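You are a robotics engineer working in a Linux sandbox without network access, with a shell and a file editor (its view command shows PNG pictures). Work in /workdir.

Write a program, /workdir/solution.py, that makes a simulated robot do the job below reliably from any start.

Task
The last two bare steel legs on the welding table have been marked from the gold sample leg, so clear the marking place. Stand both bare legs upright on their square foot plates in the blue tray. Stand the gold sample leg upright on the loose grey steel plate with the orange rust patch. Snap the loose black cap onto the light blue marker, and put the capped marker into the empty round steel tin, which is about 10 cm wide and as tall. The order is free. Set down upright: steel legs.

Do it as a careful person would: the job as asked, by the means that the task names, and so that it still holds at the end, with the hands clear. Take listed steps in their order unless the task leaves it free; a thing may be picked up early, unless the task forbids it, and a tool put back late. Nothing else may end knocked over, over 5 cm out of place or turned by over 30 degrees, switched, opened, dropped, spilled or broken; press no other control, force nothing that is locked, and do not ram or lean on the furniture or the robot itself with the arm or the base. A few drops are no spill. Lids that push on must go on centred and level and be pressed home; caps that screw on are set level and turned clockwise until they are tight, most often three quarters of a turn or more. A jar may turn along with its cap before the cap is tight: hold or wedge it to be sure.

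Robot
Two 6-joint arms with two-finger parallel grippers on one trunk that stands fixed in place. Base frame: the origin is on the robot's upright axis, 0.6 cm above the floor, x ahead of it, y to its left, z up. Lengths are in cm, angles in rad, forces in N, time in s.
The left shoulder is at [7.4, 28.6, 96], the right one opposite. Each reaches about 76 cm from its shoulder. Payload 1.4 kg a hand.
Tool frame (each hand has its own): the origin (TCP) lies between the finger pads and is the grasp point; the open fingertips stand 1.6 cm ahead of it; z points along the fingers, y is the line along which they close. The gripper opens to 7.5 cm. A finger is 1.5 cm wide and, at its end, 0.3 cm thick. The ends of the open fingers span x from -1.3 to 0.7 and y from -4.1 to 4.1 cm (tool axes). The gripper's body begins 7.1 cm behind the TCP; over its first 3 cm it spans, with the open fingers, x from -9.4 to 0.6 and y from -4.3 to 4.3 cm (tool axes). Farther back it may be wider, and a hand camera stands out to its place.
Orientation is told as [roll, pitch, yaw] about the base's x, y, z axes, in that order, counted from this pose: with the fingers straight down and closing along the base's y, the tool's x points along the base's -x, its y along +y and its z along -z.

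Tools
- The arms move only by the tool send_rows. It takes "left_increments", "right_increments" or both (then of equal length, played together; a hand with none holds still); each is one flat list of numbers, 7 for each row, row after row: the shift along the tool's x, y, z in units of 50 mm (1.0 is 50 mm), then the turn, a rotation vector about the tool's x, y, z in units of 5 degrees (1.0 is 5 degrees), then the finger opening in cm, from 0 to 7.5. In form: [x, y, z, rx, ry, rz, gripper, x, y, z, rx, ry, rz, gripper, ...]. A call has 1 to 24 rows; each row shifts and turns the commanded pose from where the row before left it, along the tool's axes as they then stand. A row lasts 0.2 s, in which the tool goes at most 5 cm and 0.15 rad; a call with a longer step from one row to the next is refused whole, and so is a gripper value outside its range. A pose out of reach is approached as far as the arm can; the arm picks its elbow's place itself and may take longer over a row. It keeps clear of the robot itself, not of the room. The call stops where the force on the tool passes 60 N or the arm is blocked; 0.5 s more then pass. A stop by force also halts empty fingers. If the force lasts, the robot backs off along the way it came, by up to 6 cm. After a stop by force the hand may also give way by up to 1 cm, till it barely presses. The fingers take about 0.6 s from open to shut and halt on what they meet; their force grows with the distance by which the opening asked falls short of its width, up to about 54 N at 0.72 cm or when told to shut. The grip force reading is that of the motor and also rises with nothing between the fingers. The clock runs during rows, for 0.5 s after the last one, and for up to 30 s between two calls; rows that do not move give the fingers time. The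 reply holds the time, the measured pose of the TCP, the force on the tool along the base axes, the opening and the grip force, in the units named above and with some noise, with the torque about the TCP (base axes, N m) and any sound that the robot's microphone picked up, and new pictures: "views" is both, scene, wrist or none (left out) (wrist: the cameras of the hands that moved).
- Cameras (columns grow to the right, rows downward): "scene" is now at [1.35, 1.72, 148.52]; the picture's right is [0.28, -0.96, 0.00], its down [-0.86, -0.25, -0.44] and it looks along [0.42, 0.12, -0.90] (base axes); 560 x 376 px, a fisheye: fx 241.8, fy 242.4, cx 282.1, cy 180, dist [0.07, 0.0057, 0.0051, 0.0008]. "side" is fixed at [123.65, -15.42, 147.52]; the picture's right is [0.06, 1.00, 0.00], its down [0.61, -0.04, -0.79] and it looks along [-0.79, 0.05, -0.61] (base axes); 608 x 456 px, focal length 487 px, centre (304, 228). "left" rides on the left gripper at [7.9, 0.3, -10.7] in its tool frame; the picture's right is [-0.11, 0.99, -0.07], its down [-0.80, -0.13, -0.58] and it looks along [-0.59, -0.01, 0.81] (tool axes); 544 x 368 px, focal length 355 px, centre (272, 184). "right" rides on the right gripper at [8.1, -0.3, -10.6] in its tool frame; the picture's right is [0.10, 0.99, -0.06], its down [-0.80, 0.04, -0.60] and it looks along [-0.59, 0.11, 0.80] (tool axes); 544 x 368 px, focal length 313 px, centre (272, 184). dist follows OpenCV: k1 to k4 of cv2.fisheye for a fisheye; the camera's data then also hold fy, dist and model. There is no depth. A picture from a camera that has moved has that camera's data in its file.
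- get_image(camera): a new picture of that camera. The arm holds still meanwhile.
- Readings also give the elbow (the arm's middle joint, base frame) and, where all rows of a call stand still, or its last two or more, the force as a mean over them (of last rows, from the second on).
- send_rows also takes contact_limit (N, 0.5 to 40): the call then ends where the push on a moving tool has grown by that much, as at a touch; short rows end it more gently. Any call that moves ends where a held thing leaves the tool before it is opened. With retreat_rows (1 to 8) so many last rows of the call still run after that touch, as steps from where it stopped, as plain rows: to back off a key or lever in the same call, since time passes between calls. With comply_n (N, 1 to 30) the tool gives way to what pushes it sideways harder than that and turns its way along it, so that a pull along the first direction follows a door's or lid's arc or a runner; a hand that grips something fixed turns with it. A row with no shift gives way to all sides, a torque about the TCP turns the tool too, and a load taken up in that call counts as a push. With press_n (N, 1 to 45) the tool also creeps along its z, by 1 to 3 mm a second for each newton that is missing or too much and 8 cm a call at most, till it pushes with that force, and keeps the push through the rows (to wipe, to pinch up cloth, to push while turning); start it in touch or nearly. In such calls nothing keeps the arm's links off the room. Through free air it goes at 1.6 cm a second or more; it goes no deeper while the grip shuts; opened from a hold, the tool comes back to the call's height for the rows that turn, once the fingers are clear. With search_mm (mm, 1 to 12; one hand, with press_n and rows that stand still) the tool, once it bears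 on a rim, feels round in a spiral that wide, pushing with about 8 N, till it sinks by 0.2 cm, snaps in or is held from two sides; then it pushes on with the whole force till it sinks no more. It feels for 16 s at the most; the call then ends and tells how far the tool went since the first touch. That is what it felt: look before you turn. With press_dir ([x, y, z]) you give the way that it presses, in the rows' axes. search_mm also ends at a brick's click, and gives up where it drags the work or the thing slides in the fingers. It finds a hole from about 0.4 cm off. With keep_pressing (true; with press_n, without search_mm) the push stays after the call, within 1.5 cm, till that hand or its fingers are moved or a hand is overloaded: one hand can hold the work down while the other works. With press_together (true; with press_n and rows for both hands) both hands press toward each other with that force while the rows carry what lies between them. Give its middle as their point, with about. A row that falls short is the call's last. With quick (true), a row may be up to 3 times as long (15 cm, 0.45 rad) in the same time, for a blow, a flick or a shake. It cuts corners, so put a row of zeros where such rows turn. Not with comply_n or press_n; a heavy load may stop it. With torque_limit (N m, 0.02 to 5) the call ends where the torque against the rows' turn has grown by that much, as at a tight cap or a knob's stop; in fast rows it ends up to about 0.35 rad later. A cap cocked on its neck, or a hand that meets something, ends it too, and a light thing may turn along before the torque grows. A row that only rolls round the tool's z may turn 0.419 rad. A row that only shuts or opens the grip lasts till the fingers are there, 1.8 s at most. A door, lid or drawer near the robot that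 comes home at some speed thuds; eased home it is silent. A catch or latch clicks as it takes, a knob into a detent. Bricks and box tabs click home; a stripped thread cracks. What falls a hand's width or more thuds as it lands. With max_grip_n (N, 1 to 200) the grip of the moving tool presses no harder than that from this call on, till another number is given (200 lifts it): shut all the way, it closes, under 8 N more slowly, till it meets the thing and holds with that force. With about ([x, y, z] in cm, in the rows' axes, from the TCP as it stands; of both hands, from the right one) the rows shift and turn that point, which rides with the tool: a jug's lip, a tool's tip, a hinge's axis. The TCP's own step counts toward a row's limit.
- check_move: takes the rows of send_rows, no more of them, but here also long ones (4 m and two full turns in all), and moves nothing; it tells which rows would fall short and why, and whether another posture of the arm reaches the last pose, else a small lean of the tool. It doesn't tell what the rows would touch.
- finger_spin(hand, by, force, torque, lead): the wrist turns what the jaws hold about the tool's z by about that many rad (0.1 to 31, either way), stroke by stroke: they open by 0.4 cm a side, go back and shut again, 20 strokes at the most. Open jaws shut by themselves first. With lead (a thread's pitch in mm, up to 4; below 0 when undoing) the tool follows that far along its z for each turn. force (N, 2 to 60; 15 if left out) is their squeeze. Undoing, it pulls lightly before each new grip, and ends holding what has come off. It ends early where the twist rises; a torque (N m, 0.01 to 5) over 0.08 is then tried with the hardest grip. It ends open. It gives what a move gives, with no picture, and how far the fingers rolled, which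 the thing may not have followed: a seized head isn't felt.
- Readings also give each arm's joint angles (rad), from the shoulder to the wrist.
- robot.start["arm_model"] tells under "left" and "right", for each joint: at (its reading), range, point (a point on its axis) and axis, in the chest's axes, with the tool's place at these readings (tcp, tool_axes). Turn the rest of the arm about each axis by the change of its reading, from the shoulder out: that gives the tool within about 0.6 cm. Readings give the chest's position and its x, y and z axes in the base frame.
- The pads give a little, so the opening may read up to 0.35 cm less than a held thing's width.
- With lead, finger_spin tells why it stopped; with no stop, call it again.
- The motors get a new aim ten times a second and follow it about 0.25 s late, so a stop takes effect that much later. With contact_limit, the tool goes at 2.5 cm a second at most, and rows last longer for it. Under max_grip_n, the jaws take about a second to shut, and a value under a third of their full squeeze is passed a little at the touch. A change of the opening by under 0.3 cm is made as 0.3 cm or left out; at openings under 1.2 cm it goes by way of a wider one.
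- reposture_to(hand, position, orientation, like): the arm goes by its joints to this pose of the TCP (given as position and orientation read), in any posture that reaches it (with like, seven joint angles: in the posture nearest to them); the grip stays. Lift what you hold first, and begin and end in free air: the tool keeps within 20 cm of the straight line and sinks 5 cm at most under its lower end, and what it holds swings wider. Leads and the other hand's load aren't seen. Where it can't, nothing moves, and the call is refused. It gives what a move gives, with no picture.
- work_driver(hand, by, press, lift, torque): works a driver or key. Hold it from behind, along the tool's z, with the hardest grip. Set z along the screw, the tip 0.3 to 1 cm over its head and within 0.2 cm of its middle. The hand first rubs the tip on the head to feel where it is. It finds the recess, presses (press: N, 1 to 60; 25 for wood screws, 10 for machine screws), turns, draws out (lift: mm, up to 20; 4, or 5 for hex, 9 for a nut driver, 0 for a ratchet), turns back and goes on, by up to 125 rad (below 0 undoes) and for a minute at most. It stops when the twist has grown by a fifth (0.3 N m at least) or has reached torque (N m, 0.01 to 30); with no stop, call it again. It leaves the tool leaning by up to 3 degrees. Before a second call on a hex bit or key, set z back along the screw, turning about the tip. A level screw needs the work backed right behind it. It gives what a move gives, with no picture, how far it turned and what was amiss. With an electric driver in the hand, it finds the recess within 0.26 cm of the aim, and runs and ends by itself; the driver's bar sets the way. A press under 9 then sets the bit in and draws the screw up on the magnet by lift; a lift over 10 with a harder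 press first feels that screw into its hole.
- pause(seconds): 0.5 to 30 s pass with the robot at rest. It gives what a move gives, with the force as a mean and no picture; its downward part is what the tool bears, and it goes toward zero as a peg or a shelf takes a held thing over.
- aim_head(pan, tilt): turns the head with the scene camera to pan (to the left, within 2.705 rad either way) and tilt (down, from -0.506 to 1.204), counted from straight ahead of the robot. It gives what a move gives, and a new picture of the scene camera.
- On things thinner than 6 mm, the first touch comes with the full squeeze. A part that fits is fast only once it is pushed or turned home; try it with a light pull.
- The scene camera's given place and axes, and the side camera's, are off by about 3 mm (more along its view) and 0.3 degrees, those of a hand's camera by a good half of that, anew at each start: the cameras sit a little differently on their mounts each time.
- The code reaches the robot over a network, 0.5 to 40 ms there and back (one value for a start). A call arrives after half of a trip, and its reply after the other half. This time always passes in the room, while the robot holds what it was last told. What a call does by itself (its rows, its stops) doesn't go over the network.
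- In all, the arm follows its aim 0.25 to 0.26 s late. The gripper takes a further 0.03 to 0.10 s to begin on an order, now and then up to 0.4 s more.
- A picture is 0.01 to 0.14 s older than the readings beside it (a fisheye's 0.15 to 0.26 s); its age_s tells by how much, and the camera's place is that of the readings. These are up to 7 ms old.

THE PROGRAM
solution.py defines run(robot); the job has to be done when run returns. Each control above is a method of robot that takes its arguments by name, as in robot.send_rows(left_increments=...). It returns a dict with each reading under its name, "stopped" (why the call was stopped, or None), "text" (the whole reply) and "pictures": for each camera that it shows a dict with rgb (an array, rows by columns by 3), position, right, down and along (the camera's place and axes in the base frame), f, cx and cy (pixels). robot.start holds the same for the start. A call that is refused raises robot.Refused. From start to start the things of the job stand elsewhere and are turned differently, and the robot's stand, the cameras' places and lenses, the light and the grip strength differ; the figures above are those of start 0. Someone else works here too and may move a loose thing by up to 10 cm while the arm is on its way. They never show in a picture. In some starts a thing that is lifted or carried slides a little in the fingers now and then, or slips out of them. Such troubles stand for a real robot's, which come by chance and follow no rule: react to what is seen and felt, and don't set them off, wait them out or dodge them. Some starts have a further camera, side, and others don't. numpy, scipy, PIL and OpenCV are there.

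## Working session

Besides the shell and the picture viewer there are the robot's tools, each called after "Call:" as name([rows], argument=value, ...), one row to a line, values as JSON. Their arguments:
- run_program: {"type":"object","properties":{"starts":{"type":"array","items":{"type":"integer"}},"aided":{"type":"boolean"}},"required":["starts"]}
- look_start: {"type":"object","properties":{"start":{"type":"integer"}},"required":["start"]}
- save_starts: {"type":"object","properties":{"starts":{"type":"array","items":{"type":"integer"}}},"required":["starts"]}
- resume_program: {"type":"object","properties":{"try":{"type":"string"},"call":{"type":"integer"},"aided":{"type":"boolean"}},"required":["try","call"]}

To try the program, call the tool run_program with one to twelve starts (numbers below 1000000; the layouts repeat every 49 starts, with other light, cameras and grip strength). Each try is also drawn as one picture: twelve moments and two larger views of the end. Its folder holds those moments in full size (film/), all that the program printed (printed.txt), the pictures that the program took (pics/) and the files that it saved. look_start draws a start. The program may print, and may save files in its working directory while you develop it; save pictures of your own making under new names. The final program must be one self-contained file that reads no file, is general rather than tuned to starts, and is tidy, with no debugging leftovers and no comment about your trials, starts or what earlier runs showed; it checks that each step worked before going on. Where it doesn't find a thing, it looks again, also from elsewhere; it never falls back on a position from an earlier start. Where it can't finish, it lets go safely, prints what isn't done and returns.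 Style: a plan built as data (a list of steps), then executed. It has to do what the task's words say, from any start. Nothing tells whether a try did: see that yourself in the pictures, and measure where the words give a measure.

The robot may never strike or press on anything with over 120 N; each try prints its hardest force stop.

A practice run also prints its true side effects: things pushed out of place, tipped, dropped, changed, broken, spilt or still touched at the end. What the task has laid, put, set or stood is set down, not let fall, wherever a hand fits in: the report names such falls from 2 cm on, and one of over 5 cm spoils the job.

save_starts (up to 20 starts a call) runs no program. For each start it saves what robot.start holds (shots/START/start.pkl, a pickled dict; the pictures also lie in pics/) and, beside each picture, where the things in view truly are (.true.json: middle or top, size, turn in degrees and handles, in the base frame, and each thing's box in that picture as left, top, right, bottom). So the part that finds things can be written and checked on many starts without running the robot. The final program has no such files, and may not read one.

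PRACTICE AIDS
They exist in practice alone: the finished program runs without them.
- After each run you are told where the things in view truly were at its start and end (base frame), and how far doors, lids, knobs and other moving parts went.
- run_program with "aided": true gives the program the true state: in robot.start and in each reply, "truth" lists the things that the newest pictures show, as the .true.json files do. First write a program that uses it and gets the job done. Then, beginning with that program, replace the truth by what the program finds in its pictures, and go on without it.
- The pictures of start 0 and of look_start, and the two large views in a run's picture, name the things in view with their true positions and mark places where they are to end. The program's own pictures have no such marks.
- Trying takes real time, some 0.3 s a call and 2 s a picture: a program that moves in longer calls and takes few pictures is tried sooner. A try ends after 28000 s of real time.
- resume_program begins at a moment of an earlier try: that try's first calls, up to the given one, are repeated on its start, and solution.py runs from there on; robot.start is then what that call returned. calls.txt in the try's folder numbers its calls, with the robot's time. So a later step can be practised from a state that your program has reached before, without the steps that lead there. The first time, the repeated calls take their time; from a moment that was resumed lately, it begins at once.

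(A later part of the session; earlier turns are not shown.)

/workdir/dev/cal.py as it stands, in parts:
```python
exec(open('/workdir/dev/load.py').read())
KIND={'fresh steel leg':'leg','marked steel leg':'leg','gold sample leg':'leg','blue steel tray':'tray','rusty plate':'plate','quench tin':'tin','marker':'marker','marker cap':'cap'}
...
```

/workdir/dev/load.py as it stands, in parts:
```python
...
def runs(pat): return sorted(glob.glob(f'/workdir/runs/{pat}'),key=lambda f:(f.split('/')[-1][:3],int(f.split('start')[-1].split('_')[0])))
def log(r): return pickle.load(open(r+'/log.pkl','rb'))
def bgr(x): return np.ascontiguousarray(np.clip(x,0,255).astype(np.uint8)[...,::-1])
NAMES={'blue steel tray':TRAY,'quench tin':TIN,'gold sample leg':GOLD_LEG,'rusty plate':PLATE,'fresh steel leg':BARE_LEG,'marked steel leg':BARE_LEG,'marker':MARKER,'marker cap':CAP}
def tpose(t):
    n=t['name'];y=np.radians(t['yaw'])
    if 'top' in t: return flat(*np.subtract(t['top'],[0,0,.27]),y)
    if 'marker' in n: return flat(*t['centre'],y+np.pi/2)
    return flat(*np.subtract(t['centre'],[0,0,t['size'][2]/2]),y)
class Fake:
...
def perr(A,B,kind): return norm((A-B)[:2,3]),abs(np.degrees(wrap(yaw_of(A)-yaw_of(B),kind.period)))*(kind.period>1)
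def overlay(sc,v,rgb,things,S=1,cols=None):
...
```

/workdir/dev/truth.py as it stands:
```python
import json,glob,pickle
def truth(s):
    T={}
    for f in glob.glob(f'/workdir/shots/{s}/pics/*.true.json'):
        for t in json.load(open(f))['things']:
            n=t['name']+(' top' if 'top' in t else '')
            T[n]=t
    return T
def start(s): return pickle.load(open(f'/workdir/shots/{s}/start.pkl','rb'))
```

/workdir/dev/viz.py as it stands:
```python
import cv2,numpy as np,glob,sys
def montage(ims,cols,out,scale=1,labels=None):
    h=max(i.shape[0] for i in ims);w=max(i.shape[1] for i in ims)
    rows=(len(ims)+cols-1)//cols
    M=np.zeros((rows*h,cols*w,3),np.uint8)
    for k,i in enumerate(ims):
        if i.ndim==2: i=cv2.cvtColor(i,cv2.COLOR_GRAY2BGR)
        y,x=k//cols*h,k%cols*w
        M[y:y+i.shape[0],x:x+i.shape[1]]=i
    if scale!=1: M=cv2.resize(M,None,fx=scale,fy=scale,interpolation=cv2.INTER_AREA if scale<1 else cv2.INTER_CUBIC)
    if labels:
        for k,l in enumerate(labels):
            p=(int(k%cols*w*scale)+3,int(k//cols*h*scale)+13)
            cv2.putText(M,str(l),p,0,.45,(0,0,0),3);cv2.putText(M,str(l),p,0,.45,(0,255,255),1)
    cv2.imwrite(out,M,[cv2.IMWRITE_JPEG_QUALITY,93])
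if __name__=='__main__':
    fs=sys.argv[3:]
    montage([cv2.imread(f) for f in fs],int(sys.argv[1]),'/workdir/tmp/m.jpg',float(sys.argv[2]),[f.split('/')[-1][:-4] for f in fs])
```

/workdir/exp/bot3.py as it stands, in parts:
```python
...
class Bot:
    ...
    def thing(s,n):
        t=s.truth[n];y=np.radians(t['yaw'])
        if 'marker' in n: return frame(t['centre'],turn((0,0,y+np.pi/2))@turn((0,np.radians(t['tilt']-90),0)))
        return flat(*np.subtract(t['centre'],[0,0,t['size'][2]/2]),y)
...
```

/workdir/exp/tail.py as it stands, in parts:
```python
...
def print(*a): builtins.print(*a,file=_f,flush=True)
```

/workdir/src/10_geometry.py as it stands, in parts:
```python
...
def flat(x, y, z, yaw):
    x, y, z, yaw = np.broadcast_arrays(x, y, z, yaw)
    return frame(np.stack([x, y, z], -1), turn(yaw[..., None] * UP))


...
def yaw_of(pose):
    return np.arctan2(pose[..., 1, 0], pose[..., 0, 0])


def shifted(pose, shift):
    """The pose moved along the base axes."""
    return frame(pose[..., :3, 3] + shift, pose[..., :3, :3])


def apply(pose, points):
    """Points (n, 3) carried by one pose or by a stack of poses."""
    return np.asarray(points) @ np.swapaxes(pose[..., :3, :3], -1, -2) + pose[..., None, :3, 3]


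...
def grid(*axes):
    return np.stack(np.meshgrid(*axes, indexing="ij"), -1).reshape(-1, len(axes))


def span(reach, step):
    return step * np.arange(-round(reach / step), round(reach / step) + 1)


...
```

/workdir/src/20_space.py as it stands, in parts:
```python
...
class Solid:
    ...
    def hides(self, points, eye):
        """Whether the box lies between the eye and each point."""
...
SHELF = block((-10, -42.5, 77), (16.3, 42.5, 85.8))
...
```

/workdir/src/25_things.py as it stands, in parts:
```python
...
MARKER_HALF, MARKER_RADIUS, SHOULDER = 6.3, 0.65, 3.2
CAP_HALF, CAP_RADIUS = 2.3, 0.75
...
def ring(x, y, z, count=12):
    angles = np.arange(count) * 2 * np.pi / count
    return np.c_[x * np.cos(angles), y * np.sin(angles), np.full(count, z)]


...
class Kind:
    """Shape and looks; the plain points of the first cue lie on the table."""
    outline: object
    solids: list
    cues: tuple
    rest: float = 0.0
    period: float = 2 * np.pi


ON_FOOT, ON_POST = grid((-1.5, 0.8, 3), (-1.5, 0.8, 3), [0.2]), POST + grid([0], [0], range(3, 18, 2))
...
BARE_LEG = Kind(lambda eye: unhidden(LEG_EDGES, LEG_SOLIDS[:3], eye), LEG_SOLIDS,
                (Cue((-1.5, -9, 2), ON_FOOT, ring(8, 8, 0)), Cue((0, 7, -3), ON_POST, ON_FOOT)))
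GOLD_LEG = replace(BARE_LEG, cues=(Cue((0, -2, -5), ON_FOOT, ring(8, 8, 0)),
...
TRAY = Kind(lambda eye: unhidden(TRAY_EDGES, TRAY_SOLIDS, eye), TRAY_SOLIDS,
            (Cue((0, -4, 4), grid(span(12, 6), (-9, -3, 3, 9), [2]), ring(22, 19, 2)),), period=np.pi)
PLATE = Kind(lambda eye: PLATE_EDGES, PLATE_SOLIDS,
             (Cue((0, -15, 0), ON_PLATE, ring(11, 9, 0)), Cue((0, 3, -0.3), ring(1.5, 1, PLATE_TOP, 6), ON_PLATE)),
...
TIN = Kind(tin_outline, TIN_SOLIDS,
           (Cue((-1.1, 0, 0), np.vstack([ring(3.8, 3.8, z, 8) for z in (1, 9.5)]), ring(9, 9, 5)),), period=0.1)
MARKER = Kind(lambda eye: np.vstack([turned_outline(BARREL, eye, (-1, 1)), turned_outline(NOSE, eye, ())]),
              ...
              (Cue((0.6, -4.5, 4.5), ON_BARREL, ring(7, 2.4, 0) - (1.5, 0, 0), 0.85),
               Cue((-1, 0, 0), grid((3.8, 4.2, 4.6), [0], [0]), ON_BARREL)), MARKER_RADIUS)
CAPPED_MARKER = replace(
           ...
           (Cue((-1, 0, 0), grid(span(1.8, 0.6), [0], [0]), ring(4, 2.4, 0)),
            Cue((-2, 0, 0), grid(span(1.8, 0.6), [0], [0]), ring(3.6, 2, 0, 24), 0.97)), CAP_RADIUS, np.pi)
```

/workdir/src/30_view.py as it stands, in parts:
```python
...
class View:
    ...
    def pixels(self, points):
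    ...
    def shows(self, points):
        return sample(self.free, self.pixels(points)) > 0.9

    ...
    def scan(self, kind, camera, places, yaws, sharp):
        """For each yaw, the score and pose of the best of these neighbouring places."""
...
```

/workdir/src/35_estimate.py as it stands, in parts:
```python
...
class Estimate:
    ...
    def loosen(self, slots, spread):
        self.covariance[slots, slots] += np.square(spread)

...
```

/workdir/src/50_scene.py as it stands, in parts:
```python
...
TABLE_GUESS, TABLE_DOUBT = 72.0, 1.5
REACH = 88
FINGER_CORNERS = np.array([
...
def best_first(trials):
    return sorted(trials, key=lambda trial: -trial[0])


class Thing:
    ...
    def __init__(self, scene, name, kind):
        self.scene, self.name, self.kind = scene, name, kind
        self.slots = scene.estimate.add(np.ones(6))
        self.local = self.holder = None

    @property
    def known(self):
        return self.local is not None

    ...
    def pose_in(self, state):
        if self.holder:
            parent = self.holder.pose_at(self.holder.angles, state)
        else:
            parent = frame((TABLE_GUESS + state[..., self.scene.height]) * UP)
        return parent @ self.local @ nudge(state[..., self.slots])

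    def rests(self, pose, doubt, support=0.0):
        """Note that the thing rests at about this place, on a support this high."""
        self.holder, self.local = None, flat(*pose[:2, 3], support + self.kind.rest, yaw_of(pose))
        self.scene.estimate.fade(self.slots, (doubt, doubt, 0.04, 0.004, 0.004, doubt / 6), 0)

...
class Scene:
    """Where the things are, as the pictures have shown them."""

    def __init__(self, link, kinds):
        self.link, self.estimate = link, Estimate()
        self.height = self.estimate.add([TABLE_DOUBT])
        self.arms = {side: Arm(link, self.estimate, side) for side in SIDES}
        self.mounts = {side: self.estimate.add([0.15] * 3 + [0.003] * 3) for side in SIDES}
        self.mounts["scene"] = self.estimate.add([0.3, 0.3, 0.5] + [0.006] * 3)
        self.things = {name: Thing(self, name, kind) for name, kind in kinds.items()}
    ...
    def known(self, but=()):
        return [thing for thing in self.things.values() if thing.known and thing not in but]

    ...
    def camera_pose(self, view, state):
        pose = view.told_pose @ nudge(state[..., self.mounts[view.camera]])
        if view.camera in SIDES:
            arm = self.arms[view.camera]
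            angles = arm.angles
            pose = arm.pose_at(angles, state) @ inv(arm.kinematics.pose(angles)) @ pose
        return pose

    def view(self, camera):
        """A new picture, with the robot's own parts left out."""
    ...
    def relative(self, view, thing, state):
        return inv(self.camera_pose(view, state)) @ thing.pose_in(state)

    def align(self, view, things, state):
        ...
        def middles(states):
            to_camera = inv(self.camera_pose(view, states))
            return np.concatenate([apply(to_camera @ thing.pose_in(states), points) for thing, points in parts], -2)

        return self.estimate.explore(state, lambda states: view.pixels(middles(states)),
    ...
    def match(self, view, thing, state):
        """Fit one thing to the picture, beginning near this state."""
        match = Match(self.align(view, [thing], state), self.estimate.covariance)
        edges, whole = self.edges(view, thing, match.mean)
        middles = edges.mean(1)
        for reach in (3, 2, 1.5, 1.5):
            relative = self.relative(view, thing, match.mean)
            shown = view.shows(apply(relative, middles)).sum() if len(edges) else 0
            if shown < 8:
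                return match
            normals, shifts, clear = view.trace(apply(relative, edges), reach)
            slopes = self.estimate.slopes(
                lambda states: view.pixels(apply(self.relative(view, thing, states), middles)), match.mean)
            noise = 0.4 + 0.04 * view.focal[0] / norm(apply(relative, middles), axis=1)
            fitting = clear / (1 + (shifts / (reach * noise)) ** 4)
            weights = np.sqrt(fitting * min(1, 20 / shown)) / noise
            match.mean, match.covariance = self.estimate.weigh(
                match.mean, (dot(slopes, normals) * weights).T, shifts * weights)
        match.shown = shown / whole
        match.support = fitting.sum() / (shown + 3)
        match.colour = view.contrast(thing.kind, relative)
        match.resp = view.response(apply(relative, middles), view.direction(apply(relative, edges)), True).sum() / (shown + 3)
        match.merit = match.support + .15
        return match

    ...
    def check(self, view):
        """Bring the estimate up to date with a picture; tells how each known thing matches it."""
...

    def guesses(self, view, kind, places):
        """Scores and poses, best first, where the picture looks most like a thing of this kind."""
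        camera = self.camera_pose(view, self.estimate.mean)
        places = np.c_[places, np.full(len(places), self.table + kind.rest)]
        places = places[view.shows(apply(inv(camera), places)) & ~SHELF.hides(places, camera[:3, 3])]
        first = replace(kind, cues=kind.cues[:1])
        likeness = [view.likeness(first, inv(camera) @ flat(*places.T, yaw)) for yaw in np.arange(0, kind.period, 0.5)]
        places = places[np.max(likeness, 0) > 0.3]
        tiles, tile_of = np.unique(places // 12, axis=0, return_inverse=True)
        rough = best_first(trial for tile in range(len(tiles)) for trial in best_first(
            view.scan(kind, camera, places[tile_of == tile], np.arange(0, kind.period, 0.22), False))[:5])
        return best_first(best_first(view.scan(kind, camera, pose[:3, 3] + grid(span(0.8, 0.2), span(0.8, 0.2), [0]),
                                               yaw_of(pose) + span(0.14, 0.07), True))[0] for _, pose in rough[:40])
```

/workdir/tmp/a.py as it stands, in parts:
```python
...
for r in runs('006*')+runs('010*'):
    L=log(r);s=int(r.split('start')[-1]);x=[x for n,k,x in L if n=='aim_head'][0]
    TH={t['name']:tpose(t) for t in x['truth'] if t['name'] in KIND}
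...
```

View /workdir/tmp/m.jpg

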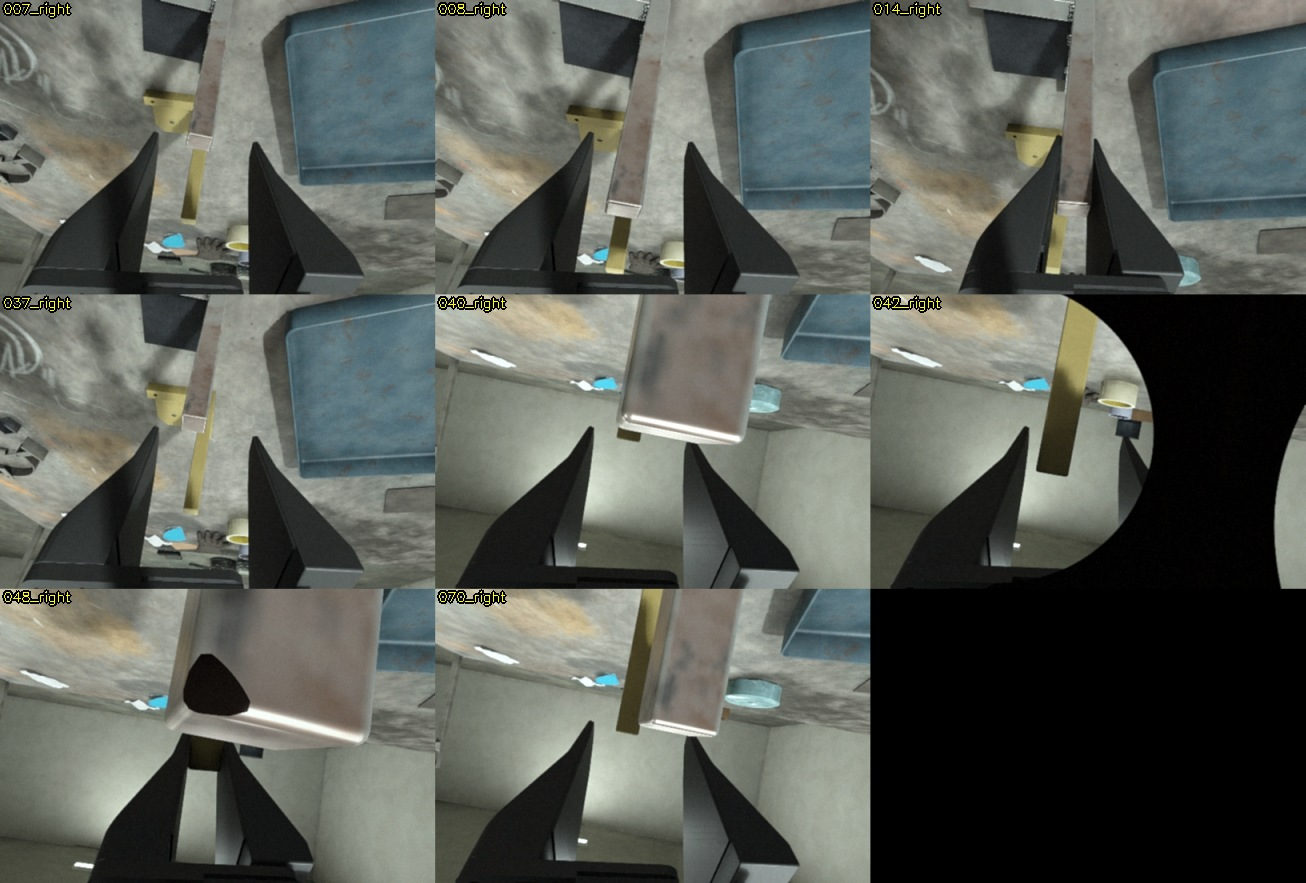

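```bash
cd /workdir && python3 - <<'E'
import re
s=open('src/50_scene.py').read()
a=s.index('    def guesses(')
s=s[:a]+'''    def guesses(self, view, thing, around=None, radius=SPREAD):
        """Scores and poses, best first, where the picture looks most like this thing."""
        kind, camera = thing.kind, self.camera_pose(view, self.estimate.mean)
        step = 0.7 if view.camera == "scene" else 0.4
        places = grid(np.arange(-20, 95, step), span(118, step), [self.table + kind.rest])
        places = places[np.min([norm(places - arm.kinematics.base, axis=1) for arm in self.arms.values()], 0) < REACH]
        if around is not None:
            places = places[norm(places - around, axis=1) < radius]
        places = places[view.shows(apply(inv(camera), places)) & ~SHELF.hides(places, camera[:3, 3])]
        for other in self.known(but=[thing]):
            if other.kind is kind or other.sure:
                places = places[norm((places - other.pose[:3, 3])[:, :2], axis=1) > other.kind.core + kind.core]
        first = replace(kind, cues=kind.cues[:1])
        likeness = [view.likeness(first, inv(camera) @ flat(*places.T, yaw)) for yaw in np.arange(0, kind.period, 0.5)]
        places = places[np.max(likeness, 0) > 0.2]
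        tiles, tile_of = np.unique(places // (17 * step), axis=0, return_inverse=True)
        rough = best_first(trial for tile in range(len(tiles)) for trial in best_first(
            view.scan(kind, camera, places[tile_of == tile], np.arange(0, kind.period, 0.3 * step), False))[:10])
        nearby = step * grid(span(1.2, 0.3), span(1.2, 0.3), [0])
        found = []
        for score, pose in best_first(best_first(view.scan(
                kind, camera, pose[:3, 3] + nearby, yaw_of(pose) + step * span(0.2, 0.1), True))[0] for _, pose in rough[:80]):
            if all(norm((pose - better)[:3, 3]) > 7 for _, better in found):
                found.append((score, pose))
        return found
'''
s=s.replace('REACH = 88','REACH, SPREAD = 91, 62').replace('self.local = self.holder = None\n\n    @property\n    def known','self.local = self.holder = None\n        self.sure = False\n\n    @property\n    def known')
s=s.replace('view.contrast(','view.likeness(')
open('src/50_scene.py','w').write(s)
s=open('src/25_things.py').read()
s=s.replace('''    cues: tuple
    rest''','''    cues: tuple
    core: float
    rest''').replace('ON_POST, ON_FOOT)))','ON_POST, ON_FOOT)), 4)').replace('ring(22, 19, 2)),), period','ring(22, 19, 2)),), 11, period').replace('''             period=np.pi)
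TIN''','''             5, period=np.pi)
TIN''').replace('ring(9, 9, 5)),), period','ring(9, 9, 5)),), 5, period').replace('ON_BARREL)), MARKER_RADIUS)','ON_BARREL)), 1, MARKER_RADIUS)').replace('0.97)), CAP_RADIUS','0.97)), 0.7, CAP_RADIUS')
open('src/25_things.py','w').write(s)
E
cat > dev/t_find.py <<'E'
exec(open('/workdir/dev/load.py').read())
from multiprocessing import Pool
cv2.setNumThreads(1)
ORDER=['blue steel tray','marker','gold sample leg','marked steel leg','fresh steel leg','rusty plate','quench tin','marker cap']
def one(a):
    r,j=a
    L=log(r);s=int(r.split('start')[-1]);X=[x for n,k,x in L if n=='aim_head'];x=X[j]
    TH={t['name']:tpose(t) for y in [dict(truth=truth(s%49).values()),L[0][2],x] for t in y['truth'] if t['name'] in NAMES}
    f=Fake(L[0][2]);sc=Scene(f,NAMES);f.reading.update(x);v=sc.view('scene');t0=time.time()
    o=[];im=bgr(x['pictures']['scene']['rgb']);around=None
    for n in ORDER:
        t=sc.things[n]
        G=sc.guesses(v,t,around)
        ok=[i for i,(m,p) in enumerate(G) if perr(p,TH[n],t.kind)[0]<2.5 and perr(p,TH[n],t.kind)[1]<15]
        near=[i for i,(m,p) in enumerate(G) if perr(p,TH[n],t.kind)[0]<8]
        bad=[(m,p) for m,p in G if all(perr(p,TH[k],t.kind)[0]>8 for k in TH if k==n or 'leg' in k and 'leg' in n)]
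        nm=n.split()[-1 if 'leg' not in n else 0][:6]
        if bad:
            u=tuple(v.pixels((inv(v.told_pose)@bad[0][1])[:3,3]).astype(int));cv2.circle(im,u,10,(0,255,255));cv2.putText(im,nm,(u[0]+10,u[1]),0,.4,(0,255,255))
        o.append('%s %s/%.2f'%(nm,'%d:%.2f'%(ok[0],G[ok[0]][0]) if ok else '%d~%.2f'%(near[0],G[near[0]][0]) if near else '------',bad[0][0] if bad else 0))
        t.rests(TH[n],1);t.sure=True
        if n in ORDER[:2]: around=TH[n][:3,3]
    return '%3d '%s+' '.join(o)+' %.1f'%(time.time()-t0),im
A=[(r,j) for r in runs('006*')+runs('010*') for j in ((1,2) if int(r.split('start')[-1]) in(109,125,139,141) else (0,))]
R=Pool(2).map(one,A)
for t,im in R: print(t)
montage([R[i][1] for i in (0,1,4,13,14,15,17,22,23)],3,'tmp/m.jpg')
D={}
for s in range(49):
    T={t['name']:tpose(t)[:2,3] for t in truth(s).values() if t['name'] in NAMES}
    for n in T:
        if 'marker' in T: D.setdefault(n,[]).append(norm(T[n]-T['marker']))
print({n:(round(min(d)),round(max(d))) for n,d in D.items()})
E
export OPENBLAS_NUM_THREADS=1; time python3 dev/t_find.py
```

```text
  0 tray 0:0.70/0.39 marker 0:0.68/0.38 gold 0:0.69/0.28 marked 0:0.58/0.50 fresh 0:0.56/0.50 plate 0:0.56/0.32 tin 0~0.24/0.21 cap 0:0.76/0.64 10.6
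  1 tray 0:0.69/0.46 marker 0:0.75/0.43 gold 0:0.57/0.29 marked 0:0.54/0.44 fresh 0:0.45/0.44 plate 0:0.38/0.30 tin 0:0.55/0.29 cap 0:0.75/0.65 10.1
  2 tray 0:0.69/0.50 marker 0:0.74/0.33 gold 0:0.63/0.21 marked 0:0.66/0.44 fresh 0:0.52/0.44 plate 0:0.57/0.27 tin 0:0.53/0.33 cap 0:0.75/0.49 10.0
  3 tray 0:0.71/0.36 marker 0:0.72/0.39 gold 0:0.62/0.24 marked 0:0.63/0.42 fresh 0~0.54/0.42 plate 0:0.60/0.27 tin 0:0.58/0.35 cap 0:0.63/0.48 9.8
  4 tray 0:0.71/0.49 marker 0:0.74/0.51 gold 0~0.62/0.21 marked 0:0.62/0.52 fresh 3~0.39/0.52 plate 0:0.56/0.27 tin 0:0.62/0.27 cap 0:0.78/0.70 10.5
  5 tray 0:0.70/0.52 marker 0:0.73/0.32 gold 0:0.67/0.24 marked 0:0.70/0.51 fresh 0:0.62/0.51 plate 0:0.47/0.34 tin 0:0.62/0.25 cap 0:0.75/0.59 10.1
  6 tray 0:0.70/0.52 marker 0:0.76/0.40 gold 0:0.38/0.20 marked 0:0.58/0.49 fresh 0:0.53/0.49 plate 0:0.55/0.26 tin 0:0.51/0.33 cap 0:0.79/0.61 10.1
  7 tray 0:0.65/0.45 marker 0:0.71/0.29 gold 0:0.62/0.23 marked 0:0.65/0.42 fresh 0:0.56/0.42 plate 0:0.59/0.27 tin 0:0.51/0.32 cap 0:0.76/0.48 11.1
  8 tray 0:0.69/0.48 marker 0:0.74/0.39 gold 0:0.66/0.23 marked 0:0.64/0.50 fresh 0:0.62/0.50 plate 0:0.43/0.25 tin 0:0.60/0.28 cap 0:0.79/0.67 10.1
  9 tray 0:0.69/0.47 marker 0:0.70/0.35 gold 0~0.58/0.23 marked 1:0.61/0.51 fresh 0:0.68/0.51 plate 0:0.57/0.39 tin 0:0.47/0.36 cap 0:0.60/0.44 10.6
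 11 tray 0:0.66/0.42 marker 0:0.70/0.40 gold 0:0.59/0.24 marked 0~0.61/0.48 fresh 1:0.46/0.48 plate 3~0.20/0.26 tin 0:0.54/0.19 cap 0:0.76/0.45 9.2
 27 tray 0:0.54/0.41 marker 6~0.17/0.28 gold ------/0.32 marked 0:0.70/0.51 fresh ------/0.52 plate ------/0.28 tin 0:0.68/0.43 cap 0:0.81/0.63 9.3
108 tray 0:0.69/0.46 marker 0:0.76/0.29 gold 0:0.68/0.26 marked 0:0.63/0.49 fresh 0:0.58/0.54 plate 0:0.44/0.26 tin 0:0.57/0.30 cap 0:0.77/0.63 10.2
109 tray 0:0.67/0.48 marker 0:0.71/0.41 gold 0~0.45/0.26 marked 0:0.60/0.56 fresh 1~0.48/0.56 plate 15~0.07/0.25 tin 0:0.63/0.23 cap 0:0.79/0.56 9.5
109 tray 3~0.23/0.31 marker 1~0.37/0.37 gold ------/0.23 marked ------/0.50 fresh ------/0.50 plate ------/0.29 tin 0~0.38/0.24 cap 1:0.64/0.65 9.2
110 tray 0:0.68/0.46 marker 0:0.67/0.40 gold 0:0.67/0.20 marked 0:0.67/0.51 fresh 0:0.63/0.51 plate 0:0.55/0.29 tin 0:0.61/0.38 cap 1:0.56/0.58 11.7
111 tray 0:0.69/0.46 marker 0:0.74/0.47 gold 0:0.62/0.24 marked 1:0.59/0.47 fresh 0:0.61/0.47 plate ------/0.23 tin 0:0.37/0.27 cap 0:0.70/0.60 11.3
112 tray 0:0.67/0.46 marker 0:0.74/0.36 gold 0:0.65/0.30 marked 0:0.66/0.45 fresh 0:0.59/0.45 plate 0:0.35/0.31 tin 0:0.33/0.33 cap 0:0.76/0.62 11.0
113 tray 0:0.70/0.47 marker 0:0.75/0.26 gold 0~0.55/0.20 marked 1:0.63/0.48 fresh 0:0.64/0.48 plate 0:0.40/0.23 tin 0:0.54/0.23 cap 0:0.76/0.60 11.2
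114 tray 0:0.67/0.46 marker 0:0.69/0.44 gold 0~0.61/0.26 marked 0:0.55/0.49 fresh 5:0.35/0.49 plate 0:0.53/0.31 tin 0:0.52/0.34 cap 2:0.57/0.61 11.8
115 tray 0:0.69/0.48 marker 0:0.75/0.33 gold 0:0.64/0.27 marked 0:0.64/0.50 fresh 0:0.54/0.50 plate 0:0.67/0.32 tin 0:0.62/0.29 cap 0:0.77/0.64 11.1
116 tray 0:0.69/0.51 marker 0:0.77/0.41 gold 0:0.69/0.19 marked 1:0.47/0.42 fresh 0:0.59/0.42 plate 0:0.45/0.30 tin 0~0.25/0.24 cap 0:0.77/0.63 10.8
125 tray 0~0.31/0.23 marker 0~0.36/0.33 gold 1~0.26/0.29 marked 0:0.68/0.52 fresh 1:0.50/0.52 plate ------/0.34 tin 0:0.67/0.38 cap 0:0.78/0.46 10.1
125 tray ------/0.18 marker ------/0.36 gold 0:0.69/0.41 marked 0:0.70/0.42 fresh 0:0.50/0.42 plate ------/0.32 tin ------/0.39 cap 0:0.74/0.60 10.0
139 tray 0~0.70/0.46 marker 0:0.69/0.23 gold 0:0.66/0.41 marked 0:0.67/0.58 fresh 0:0.60/0.58 plate ------/0.24 tin 0:0.61/0.30 cap 0:0.81/0.46 10.1
139 tray 0~0.36/0.24 marker 0:0.37/0.35 gold ------/0.20 marked ------/0.49 fresh ------/0.49 plate 10~0.19/0.28 tin ------/0.32 cap 0:0.78/0.44 10.0
141 tray 0:0.69/0.42 marker 0:0.74/0.39 gold 0:0.67/0.25 marked 0:0.67/0.52 fresh 0:0.60/0.52 plate ------/0.29 tin 0:0.61/0.44 cap 0:0.78/0.55 10.6
141 tray 0~0.33/0.23 marker 4:0.26/0.35 gold 0:0.60/0.20 marked ------/0.53 fresh ------/0.53 plate 7~0.23/0.29 tin 3~0.23/0.29 cap 3:0.52/0.73 10.5
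{'fresh steel leg': (15, 32), 'blue steel tray': (20, 35), 'marked steel leg': (28, 55), 'gold sample leg': (24, 51), 'rusty plate': (11, 26), 'marker': (0, 0), 'quench tin': (14, 38), 'marker cap': (9, 14)}
real	2m46.429s
user	4m44.962s
sys	0m2.209s
```

```bash
cd /workdir && python3 - <<'E'
s=open('src/50_scene.py').read()
s=s.replace('match.merit = match.support + .15','match.merit = 0.5 * (match.support + match.resp) + 0.3 * match.colour')
open('src/50_scene.py','w').write(s)
E
cat > dev/t_check.py <<'E'
exec(open('/workdir/dev/load.py').read())
from multiprocessing import Pool
cv2.setNumThreads(1)
def one(r):
    L=log(r);s=int(r.split('start')[-1]);rng=np.random.default_rng(s)
    TH={t['name']:tpose(t) for y in [dict(truth=truth(s%49).values())]+[x for n,k,x in L[::-1] if x.get('truth')] for t in y['truth'] if t['name'] in NAMES}
    f=Fake(L[0][2]);sc=Scene(f,NAMES);o=[];ims=[];S=[]
    for n,t in sc.things.items(): t.rests(TH[n]@flat(*rng.normal(size=2)*.5,0,rng.normal()*.06),1)
    for n,k,x in L[1:]:
        f.reading.update(x)
        for cam in x.get('pictures') or {}:
            if cam=='side': continue
            TH.update({t['name']:tpose(t) for t in x['truth'] if t['name'] in NAMES})
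            t0=time.time();v=sc.view(cam);M=sc.check(v);l=[]
            for t,m in M.items():
                if m.shown:
                    e=perr(t.pose,TH[t.name],t.kind)
                    l.append('%s %d%% %.2f%s e%.1f/%d'%(t.name.split()[-1 if 'leg' not in t.name else 0][:6],m.shown*100,m.merit,'' if m.good else '!!',*e))
                    S.append((t.name,cam,m.shown,m.support,m.resp,float(m.colour),*e,s))
            o.append('%3d %-5s z%+.1f '%(s,cam,sc.table-TH['quench tin'][2,3])+' | '.join(l)+' %.1fs'%(time.time()-t0))
            ims.append(overlay(sc,v,x['pictures'][cam]['rgb'],sc.known(),1,{t:(0,255,0) if m.good else (0,0,255) for t,m in M.items()}))
    return o,ims,S
RR=runs('006*')+runs('010*')
if sys.argv[1:]: RR=[r for r in RR if r.split('start')[-1] in sys.argv[1:]]
R=Pool(2).map(one,RR)
pickle.dump(R,open('tmp/check.pkl','wb'))
if sys.argv[1:]:
    for o,_,_ in R: print('\n'.join(o))
    montage([i for _,I,_ in R for i in I][:16],4,'tmp/m.jpg',.8)
E
export OPENBLAS_NUM_THREADS=1; time python3 dev/t_check.py 0 1
```

```text
  0 scene z-0.7 tray 100% 0.82 e0.1/0 | tin 100% 0.46!! e0.3/0 | gold 100% 0.86 e0.4/5 | plate 100% 0.66 e0.3/0 | fresh 100% 0.68 e0.0/1 | marked 100% 0.76 e0.4/0 | marker 100% 0.86 e0.4/0 | cap 100% 0.83 e0.2/0 0.6s
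  0 scene z-0.8 tray 100% 0.82 e0.4/0 | tin 100% 0.47!! e0.3/0 | gold 100% 0.77 e0.3/5 | plate 100% 0.71 e0.4/0 | fresh 100% 0.64 e0.2/1 | marked 100% 0.74 e0.1/0 | marker 100% 0.88 e0.3/0 | cap 100% 0.82 e0.2/0 0.5s
  0 scene z-0.7 tray 100% 0.85 e0.3/0 | tin 100% 0.49!! e0.3/0 | gold 100% 0.85 e0.3/4 | plate 100% 0.70 e0.2/0 | fresh 100% 0.73 e0.1/0 | marked 100% 0.74 e0.1/0 | marker 100% 0.89 e0.3/0 | cap 100% 0.84 e0.1/0 0.5s
  0 left  z-0.7 tray 25% 0.56 e0.3/0 | marked 100% 0.71 e0.2/0 0.4s
  0 left  z-0.7 tray 29% 0.57 e0.3/0 | tin 100% 0.41!! e0.3/0 | fresh 22% 0.40!! e0.3/1 | marker 47% 0.33!! e0.4/0 | cap 72% 0.66 e0.2/1 0.6s
  0 left  z-0.7 plate 54% 0.75 e0.2/0 | fresh 36% 0.58 e0.2/0 | marker 75% 0.66 e0.4/0 | cap 100% 0.47!! e0.2/1 0.4s
  0 left  z-0.8 tray 41% 0.85 e0.0/0 | gold 78% 0.49!! e0.3/4 | fresh 30% 0.54 e0.4/0 | marked 16% 0.55 e0.2/0 | marker 27% 0.59 e0.4/0 0.4s
  0 right z-0.8 tray 23% 0.57 e0.0/0 | marked 100% 0.73 e0.2/0 0.4s
  0 right z-0.5 tin 93% 0.81 e0.3/0 | marked 10% 0.52 e0.4/0 0.4s
  0 right z-0.5 tray 33% 0.45!! e0.2/0 | tin 27% 0.57 e0.3/0 | cap 100% 0.63 e0.1/0 0.4s
  0 right z-0.5 tray 72% 0.80 e0.3/0 | marked 37% 0.63 e0.4/0 0.3s
  0 right z-0.7 tray 79% 0.76 e0.5/0 | gold 28% 0.57 e0.6/3 | plate 45% 0.77 e0.1/0 | fresh 25% 0.60 e0.2/0 | marker 100% 0.76 e0.2/0 | cap 50% 0.72 e0.1/0 0.5s
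  0 right z-0.8 tray 50% 0.78 e0.6/0 | gold 56% 0.52 e0.7/2 | plate 100% 0.85 e0.2/0 | fresh 86% 0.85 e0.3/0 | marker 55% 0.69 e0.3/0 | cap 100% 0.85 e0.3/1 0.5s
  0 right z-0.8 tray 66% 0.75 e0.5/0 | gold 16% 0.50 e0.7/1 | fresh 89% 0.81 e0.3/0 | marked 41% 0.49!! e0.6/0 | marker 61% 0.83 e0.3/0 0.5s
  0 right z-0.8 tray 46% 0.70 e0.5/0 | gold 100% 0.82 e0.8/1 | fresh 58% 0.78 e0.5/0 0.4s
  1 scene z-0.6 tray 100% 0.84 e0.6/0 | tin 100% 0.63 e0.3/0 | gold 100% 0.73 e0.5/1 | plate 87% 0.58 e0.2/0 | fresh 100% 0.49!! e0.4/1 | marked 100% 0.68 e0.6/1 | marker 100% 0.91 e0.3/0 | cap 100% 0.80 e0.1/0 0.6s
  1 scene z-0.5 tray 100% 0.83 e0.4/0 | tin 100% 0.65 e0.3/0 | gold 100% 0.78 e0.6/0 | plate 87% 0.71 e0.7/0 | fresh 100% 0.57 e0.4/0 | marked 100% 0.70 e0.1/2 | marker 100% 0.91 e0.3/0 | cap 100% 0.81 e0.4/1 0.5s
  1 scene z-1.0 tray 100% 0.84 e0.5/0 | tin 100% 0.61 e0.1/0 | gold 100% 0.76 e0.6/0 | plate 87% 0.58 e0.3/0 | fresh 100% 0.45!! e0.2/0 | marked 100% 0.66 e0.4/2 | marker 100% 0.90 e0.2/0 | cap 100% 0.81 e0.2/1 0.5s
  1 left  z-0.7 marked 91% 0.82 e0.4/2 0.4s
  1 left  z-0.9 tray 45% 0.50!! e0.5/0 | tin 100% 0.72 e0.2/0 | marked 85% 0.78 e0.4/0 | marker 27% 0.61 e0.2/0 | cap 100% 0.69 e0.1/1 0.5s
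  1 left  z-1.0 tray 20% 0.53 e0.6/0 | fresh 20% 0.46!! e0.3/0 | marker 44% 0.66 e0.3/1 | cap 100% 0.46!! e0.1/1 0.4s
  1 left  z-0.8 tray 74% 0.71 e0.6/0 0.3s
  1 left  z-0.7 tray 25% 0.51 e0.6/0 | gold 37% 0.54 e0.6/0 | fresh 60% 0.46!! e0.2/0 | marker 88% 0.80 e0.2/1 0.4s
  1 right z-0.7 tin 18% 0.47!! e0.1/0 | marked 78% 0.66 e0.3/0 0.4s
  1 right z-0.7 tin 69% 0.49!! e0.1/0 | marked 30% 0.66 e0.3/0 0.3s
  1 right z-0.6 marker 94% 0.72 e0.3/1 | cap 100% 0.59 e0.7/1 0.3s
  1 right z-0.9 tray 75% 0.56 e0.7/0 0.3s
  1 right z-0.9 marker 80% 0.82 e0.4/0 | cap 55% 0.73 e0.6/1 0.3s
  1 right z-0.9 plate 58% 0.77 e0.6/0 | fresh 17% 0.55 e0.2/2 0.3s
  1 right z-0.9 gold 82% 0.80 e1.1/0 | fresh 90% 0.39!! e0.2/2 0.3s
  1 right z-0.8 gold 92% 0.83 e1.3/0 0.3s
real	0m7.772s
user	0m13.364s
sys	0m0.753s
```

View /workdir/tmp/m.jpg

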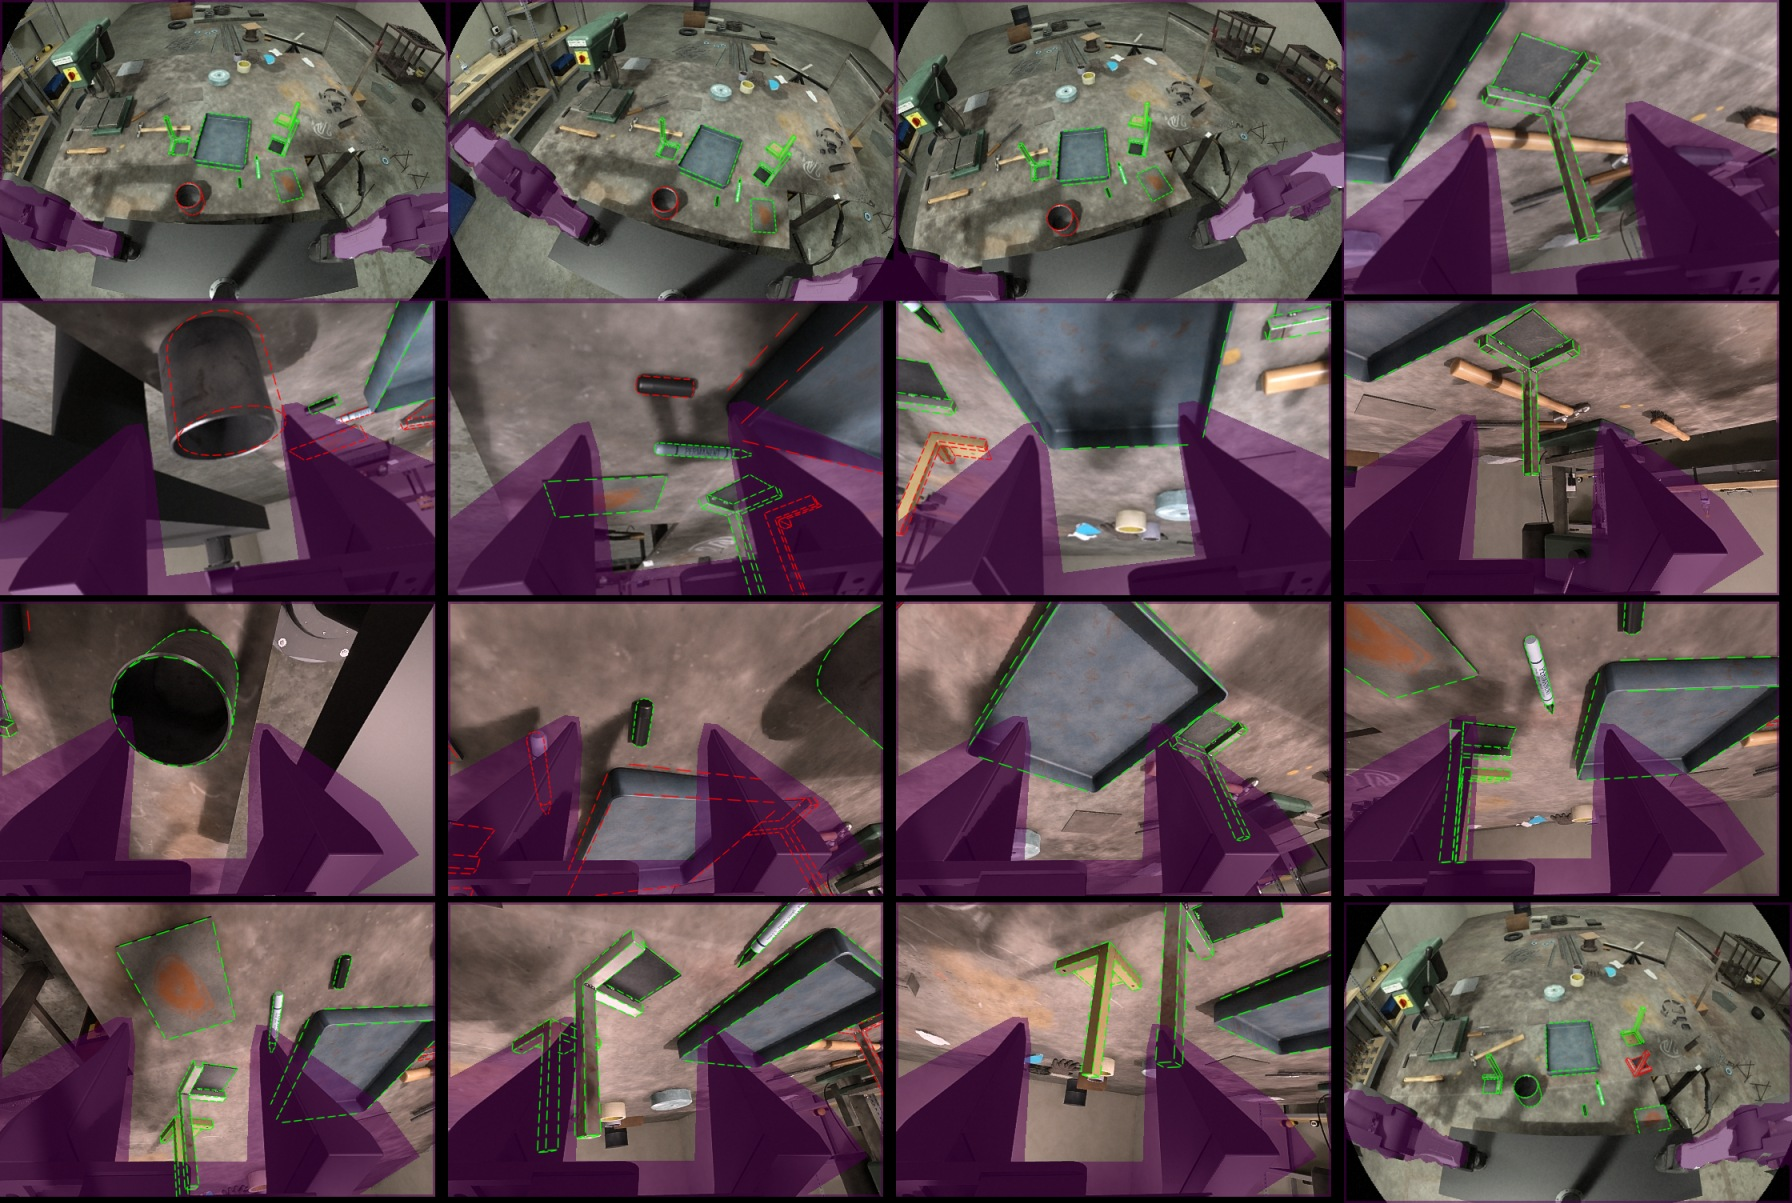

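```bash
cd /workdir && python3 - <<'E'
s=open('src/50_scene.py').read()
s=s.replace('''        self.slots = scene.estimate.add(np.ones(6))
''','''        self.slots, self.size = scene.estimate.add(np.ones(6)), scene.estimate.add([0.015])
''')
s=s.replace('''        return inv(self.camera_pose(view, state)) @ thing.pose_in(state)
''','''        """From the thing's frame, at its true size, to the camera's."""
        sizing = 1 + state[..., None, thing.size] * (1, 1, 1, 0)
        return inv(self.camera_pose(view, state)) @ thing.pose_in(state) * sizing
''')
s=s.replace('''            to_camera = inv(self.camera_pose(view, states))
            return np.concatenate([apply(to_camera @ thing.pose_in(states), points) for thing, points in parts], -2)
''','''            return np.concatenate([apply(self.relative(view, thing, states), points) for thing, points in parts], -2)
''')
open('src/50_scene.py','w').write(s)
s=open('dev/t_check.py').read()
s=s.replace('''            o.append(''','''            for t in sc.known():
                if cam=='scene' or not M[t].shown: continue
                keep=t.local,sc.estimate.mean.copy(),sc.estimate.covariance.copy()
                for i in range(3):
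                    d=rng.uniform(2.5,10);a=rng.uniform(0,7);t.local=shifted(keep[0],(d*np.cos(a),d*np.sin(a),0));sc.estimate.loosen(t.slots,(.3,.3,0,0,0,.03))
                    m=sc.match(v,t,sc.estimate.mean)
                    if m.shown: S.append((t.name,'false',m.shown,m.support,m.resp,float(m.colour),d,0,s))
                    t.local,sc.estimate.mean,sc.estimate.covariance=keep[0],keep[1].copy(),keep[2].copy()
            o.append(''')
open('dev/t_check.py','w').write(s)
E
cat > dev/t_stat.py <<'E'
import pickle,numpy as np,cv2,sys
sys.path.insert(0,'/workdir/dev')
from viz import montage
R=pickle.load(open('tmp/check.pkl','rb'));S=[x for _,_,s in R for x in s];ims=[];N=sorted({x[0] for x in S})
for n in N:
    im=np.full((400,400,3),255,np.uint8)
    for g in range(0,400,80): im[:,g]=220;im[g]=220
    for x in S:
        if x[0]==n and x[2]>.45 and x[1]!='scene':
            cv2.circle(im,(int(200*(x[3]+x[4])),int(240-x[5]*160)),2,(0,0,255) if x[1]=='false' else (0,140,0),-1)
    ims.append(im)
montage(ims,4,'tmp/m.jpg',1,N)
for o,_,_ in R: print(o[0][:3],' '.join(l[4]+l[11:15] for l in o))
print([x for x in S if x[1]!='false' and x[6]>1.5][:10])
E
export OPENBLAS_NUM_THREADS=1; time python3 dev/t_check.py; python3 dev/t_stat.py
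```

```text
  0 s-1.0 s-1.1 s-1.0 l-0.8 l-0.9 l-0.7 l-0.7 r-0.7 r-0.5 r-0.5 r-0.5 r-0.7 r-0.8 r-0.8 r-0.8
  1 s-0.2 s-0.2 s-0.6 l-0.4 l-0.4 l-0.5 l-0.3 l-0.3 r-0.5 r-0.6 r-0.6 r-0.7 r-0.7 r-0.7 r-0.7 r-0.7
  2 s-0.8 s-0.9 s-0.7 l-0.3 l-0.2 l+0.0 l+0.1 l+0.1 r+0.0 r+0.1 r+0.1 r+0.0 r+0.1 r+0.1 r+0.1
  3 s-1.1 s-1.1 s-1.2 l-0.9 l-0.9 l-0.6 l-0.6 l-0.6 r-0.2 r-0.3 r-0.2 r-0.2 r-0.2 r-0.2 r-0.2
  4 s-0.5 s-0.5 s-0.4 l-0.4 l-0.5 l-0.3 l-0.3 l-0.4 r-0.1 r+0.1 r+0.1 r+0.1 r-0.0 r-0.1 r-0.1 r-0.0
  5 s-0.6 s-0.5 s-0.9 l-0.5 l-0.6 l-0.3 l-0.3 l-0.3 r-0.0 r-0.2 r-0.2 r-0.3 r-0.3 r-0.3
  6 s-0.3 s-0.2 s-0.3 l-0.3 l-0.3 l-0.3 l-0.2 l-0.2 r-0.1 r-0.1 r-0.2 r+0.2 r+0.2 r+0.1 r+0.1
  7 s-0.6 s-0.6 s+0.1 l+0.1 l+0.3 l+0.2 l+0.2 l+0.2 r+0.1 r+0.2 r+0.3 r+0.2 r+0.1 r+0.1
  8 s-0.8 s-0.6 s-0.3 l-0.8 l-0.6 l-0.3 l-0.4 l-0.4 r-0.2 r-0.2 r-0.1 r-0.1 r-0.0 r-0.0
  9 s-0.6 s-0.5 s-0.3 l-0.3 l-0.0 l-0.1 l-0.1 l-0.0 r-0.0 r+0.0 r-0.0 r+0.0 r-0.1 r-0.1 r-0.1
 11 s-1.0 s-0.8 s-0.8 l-0.6 r-0.7 r-0.7 r-0.4 r-0.4 r-0.3 r-0.2 r+0.1 r+0.1
 27 s-0.7 s-0.6 s-0.4 r-0.3 r-0.4 r-0.2 r-0.2 r-0.2 r-0.2 r-0.2
108 s-0.3 s-0.4 l-0.4 s-0.4 r-0.5
109 s-0.5 s-0.5 s-0.5
110 s-0.7 s-0.7 l-0.1 s-0.1 r-0.0
111 s-0.9 s-0.8 l-0.5 s-0.5 r-0.3
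112 s-0.7 s-0.8 l-0.4 s-0.5 r-0.3
113 s-0.9 s-0.8 l-0.7 s-0.6 r-0.6
114 s-0.1 s-0.1 l-0.2 s-0.2 r-0.2
115 s-1.0 s-1.0 l-1.0 s-1.0 r-0.9
116 s-0.5 s-0.7 l-0.3 s-0.3 r-0.2
125 s-1.4 s-1.0 s-0.9
139 s-0.6 s-0.6 s-0.5
141 s-1.0 s-0.6 s-0.7
[('quench tin', 'left', np.float64(0.8837209302325582), np.float64(0.36344998635049414), np.float64(0.03048760134999345), -0.1390410423278814, np.float64(6.945235822535277), np.float64(0.0), 11), ('quench tin', 'right', np.float64(1.0), np.float64(0.33431782329806126), np.float64(0.025338442429252293), 0.09165582656860405, np.float64(7.024751262088372), np.float64(0.0), 11), ('quench tin', 'right', np.float64(0.2558139534883721), np.float64(0.265611141805596), np.float64(0.016993405563490733), 0.3, np.float64(6.959982679441045), np.float64(0.0), 11)]
numpy/_core/fromnumeric.py:3860: RuntimeWarning: Mean of empty slice.
  return _methods._mean(a, axis=axis, dtype=dtype,
numpy/_core/_methods.py:136: RuntimeWarning: invalid value encountered in divide
  ret = um.true_divide(

real	1m14.821s
user	2m22.234s
sys	0m5.145s
```

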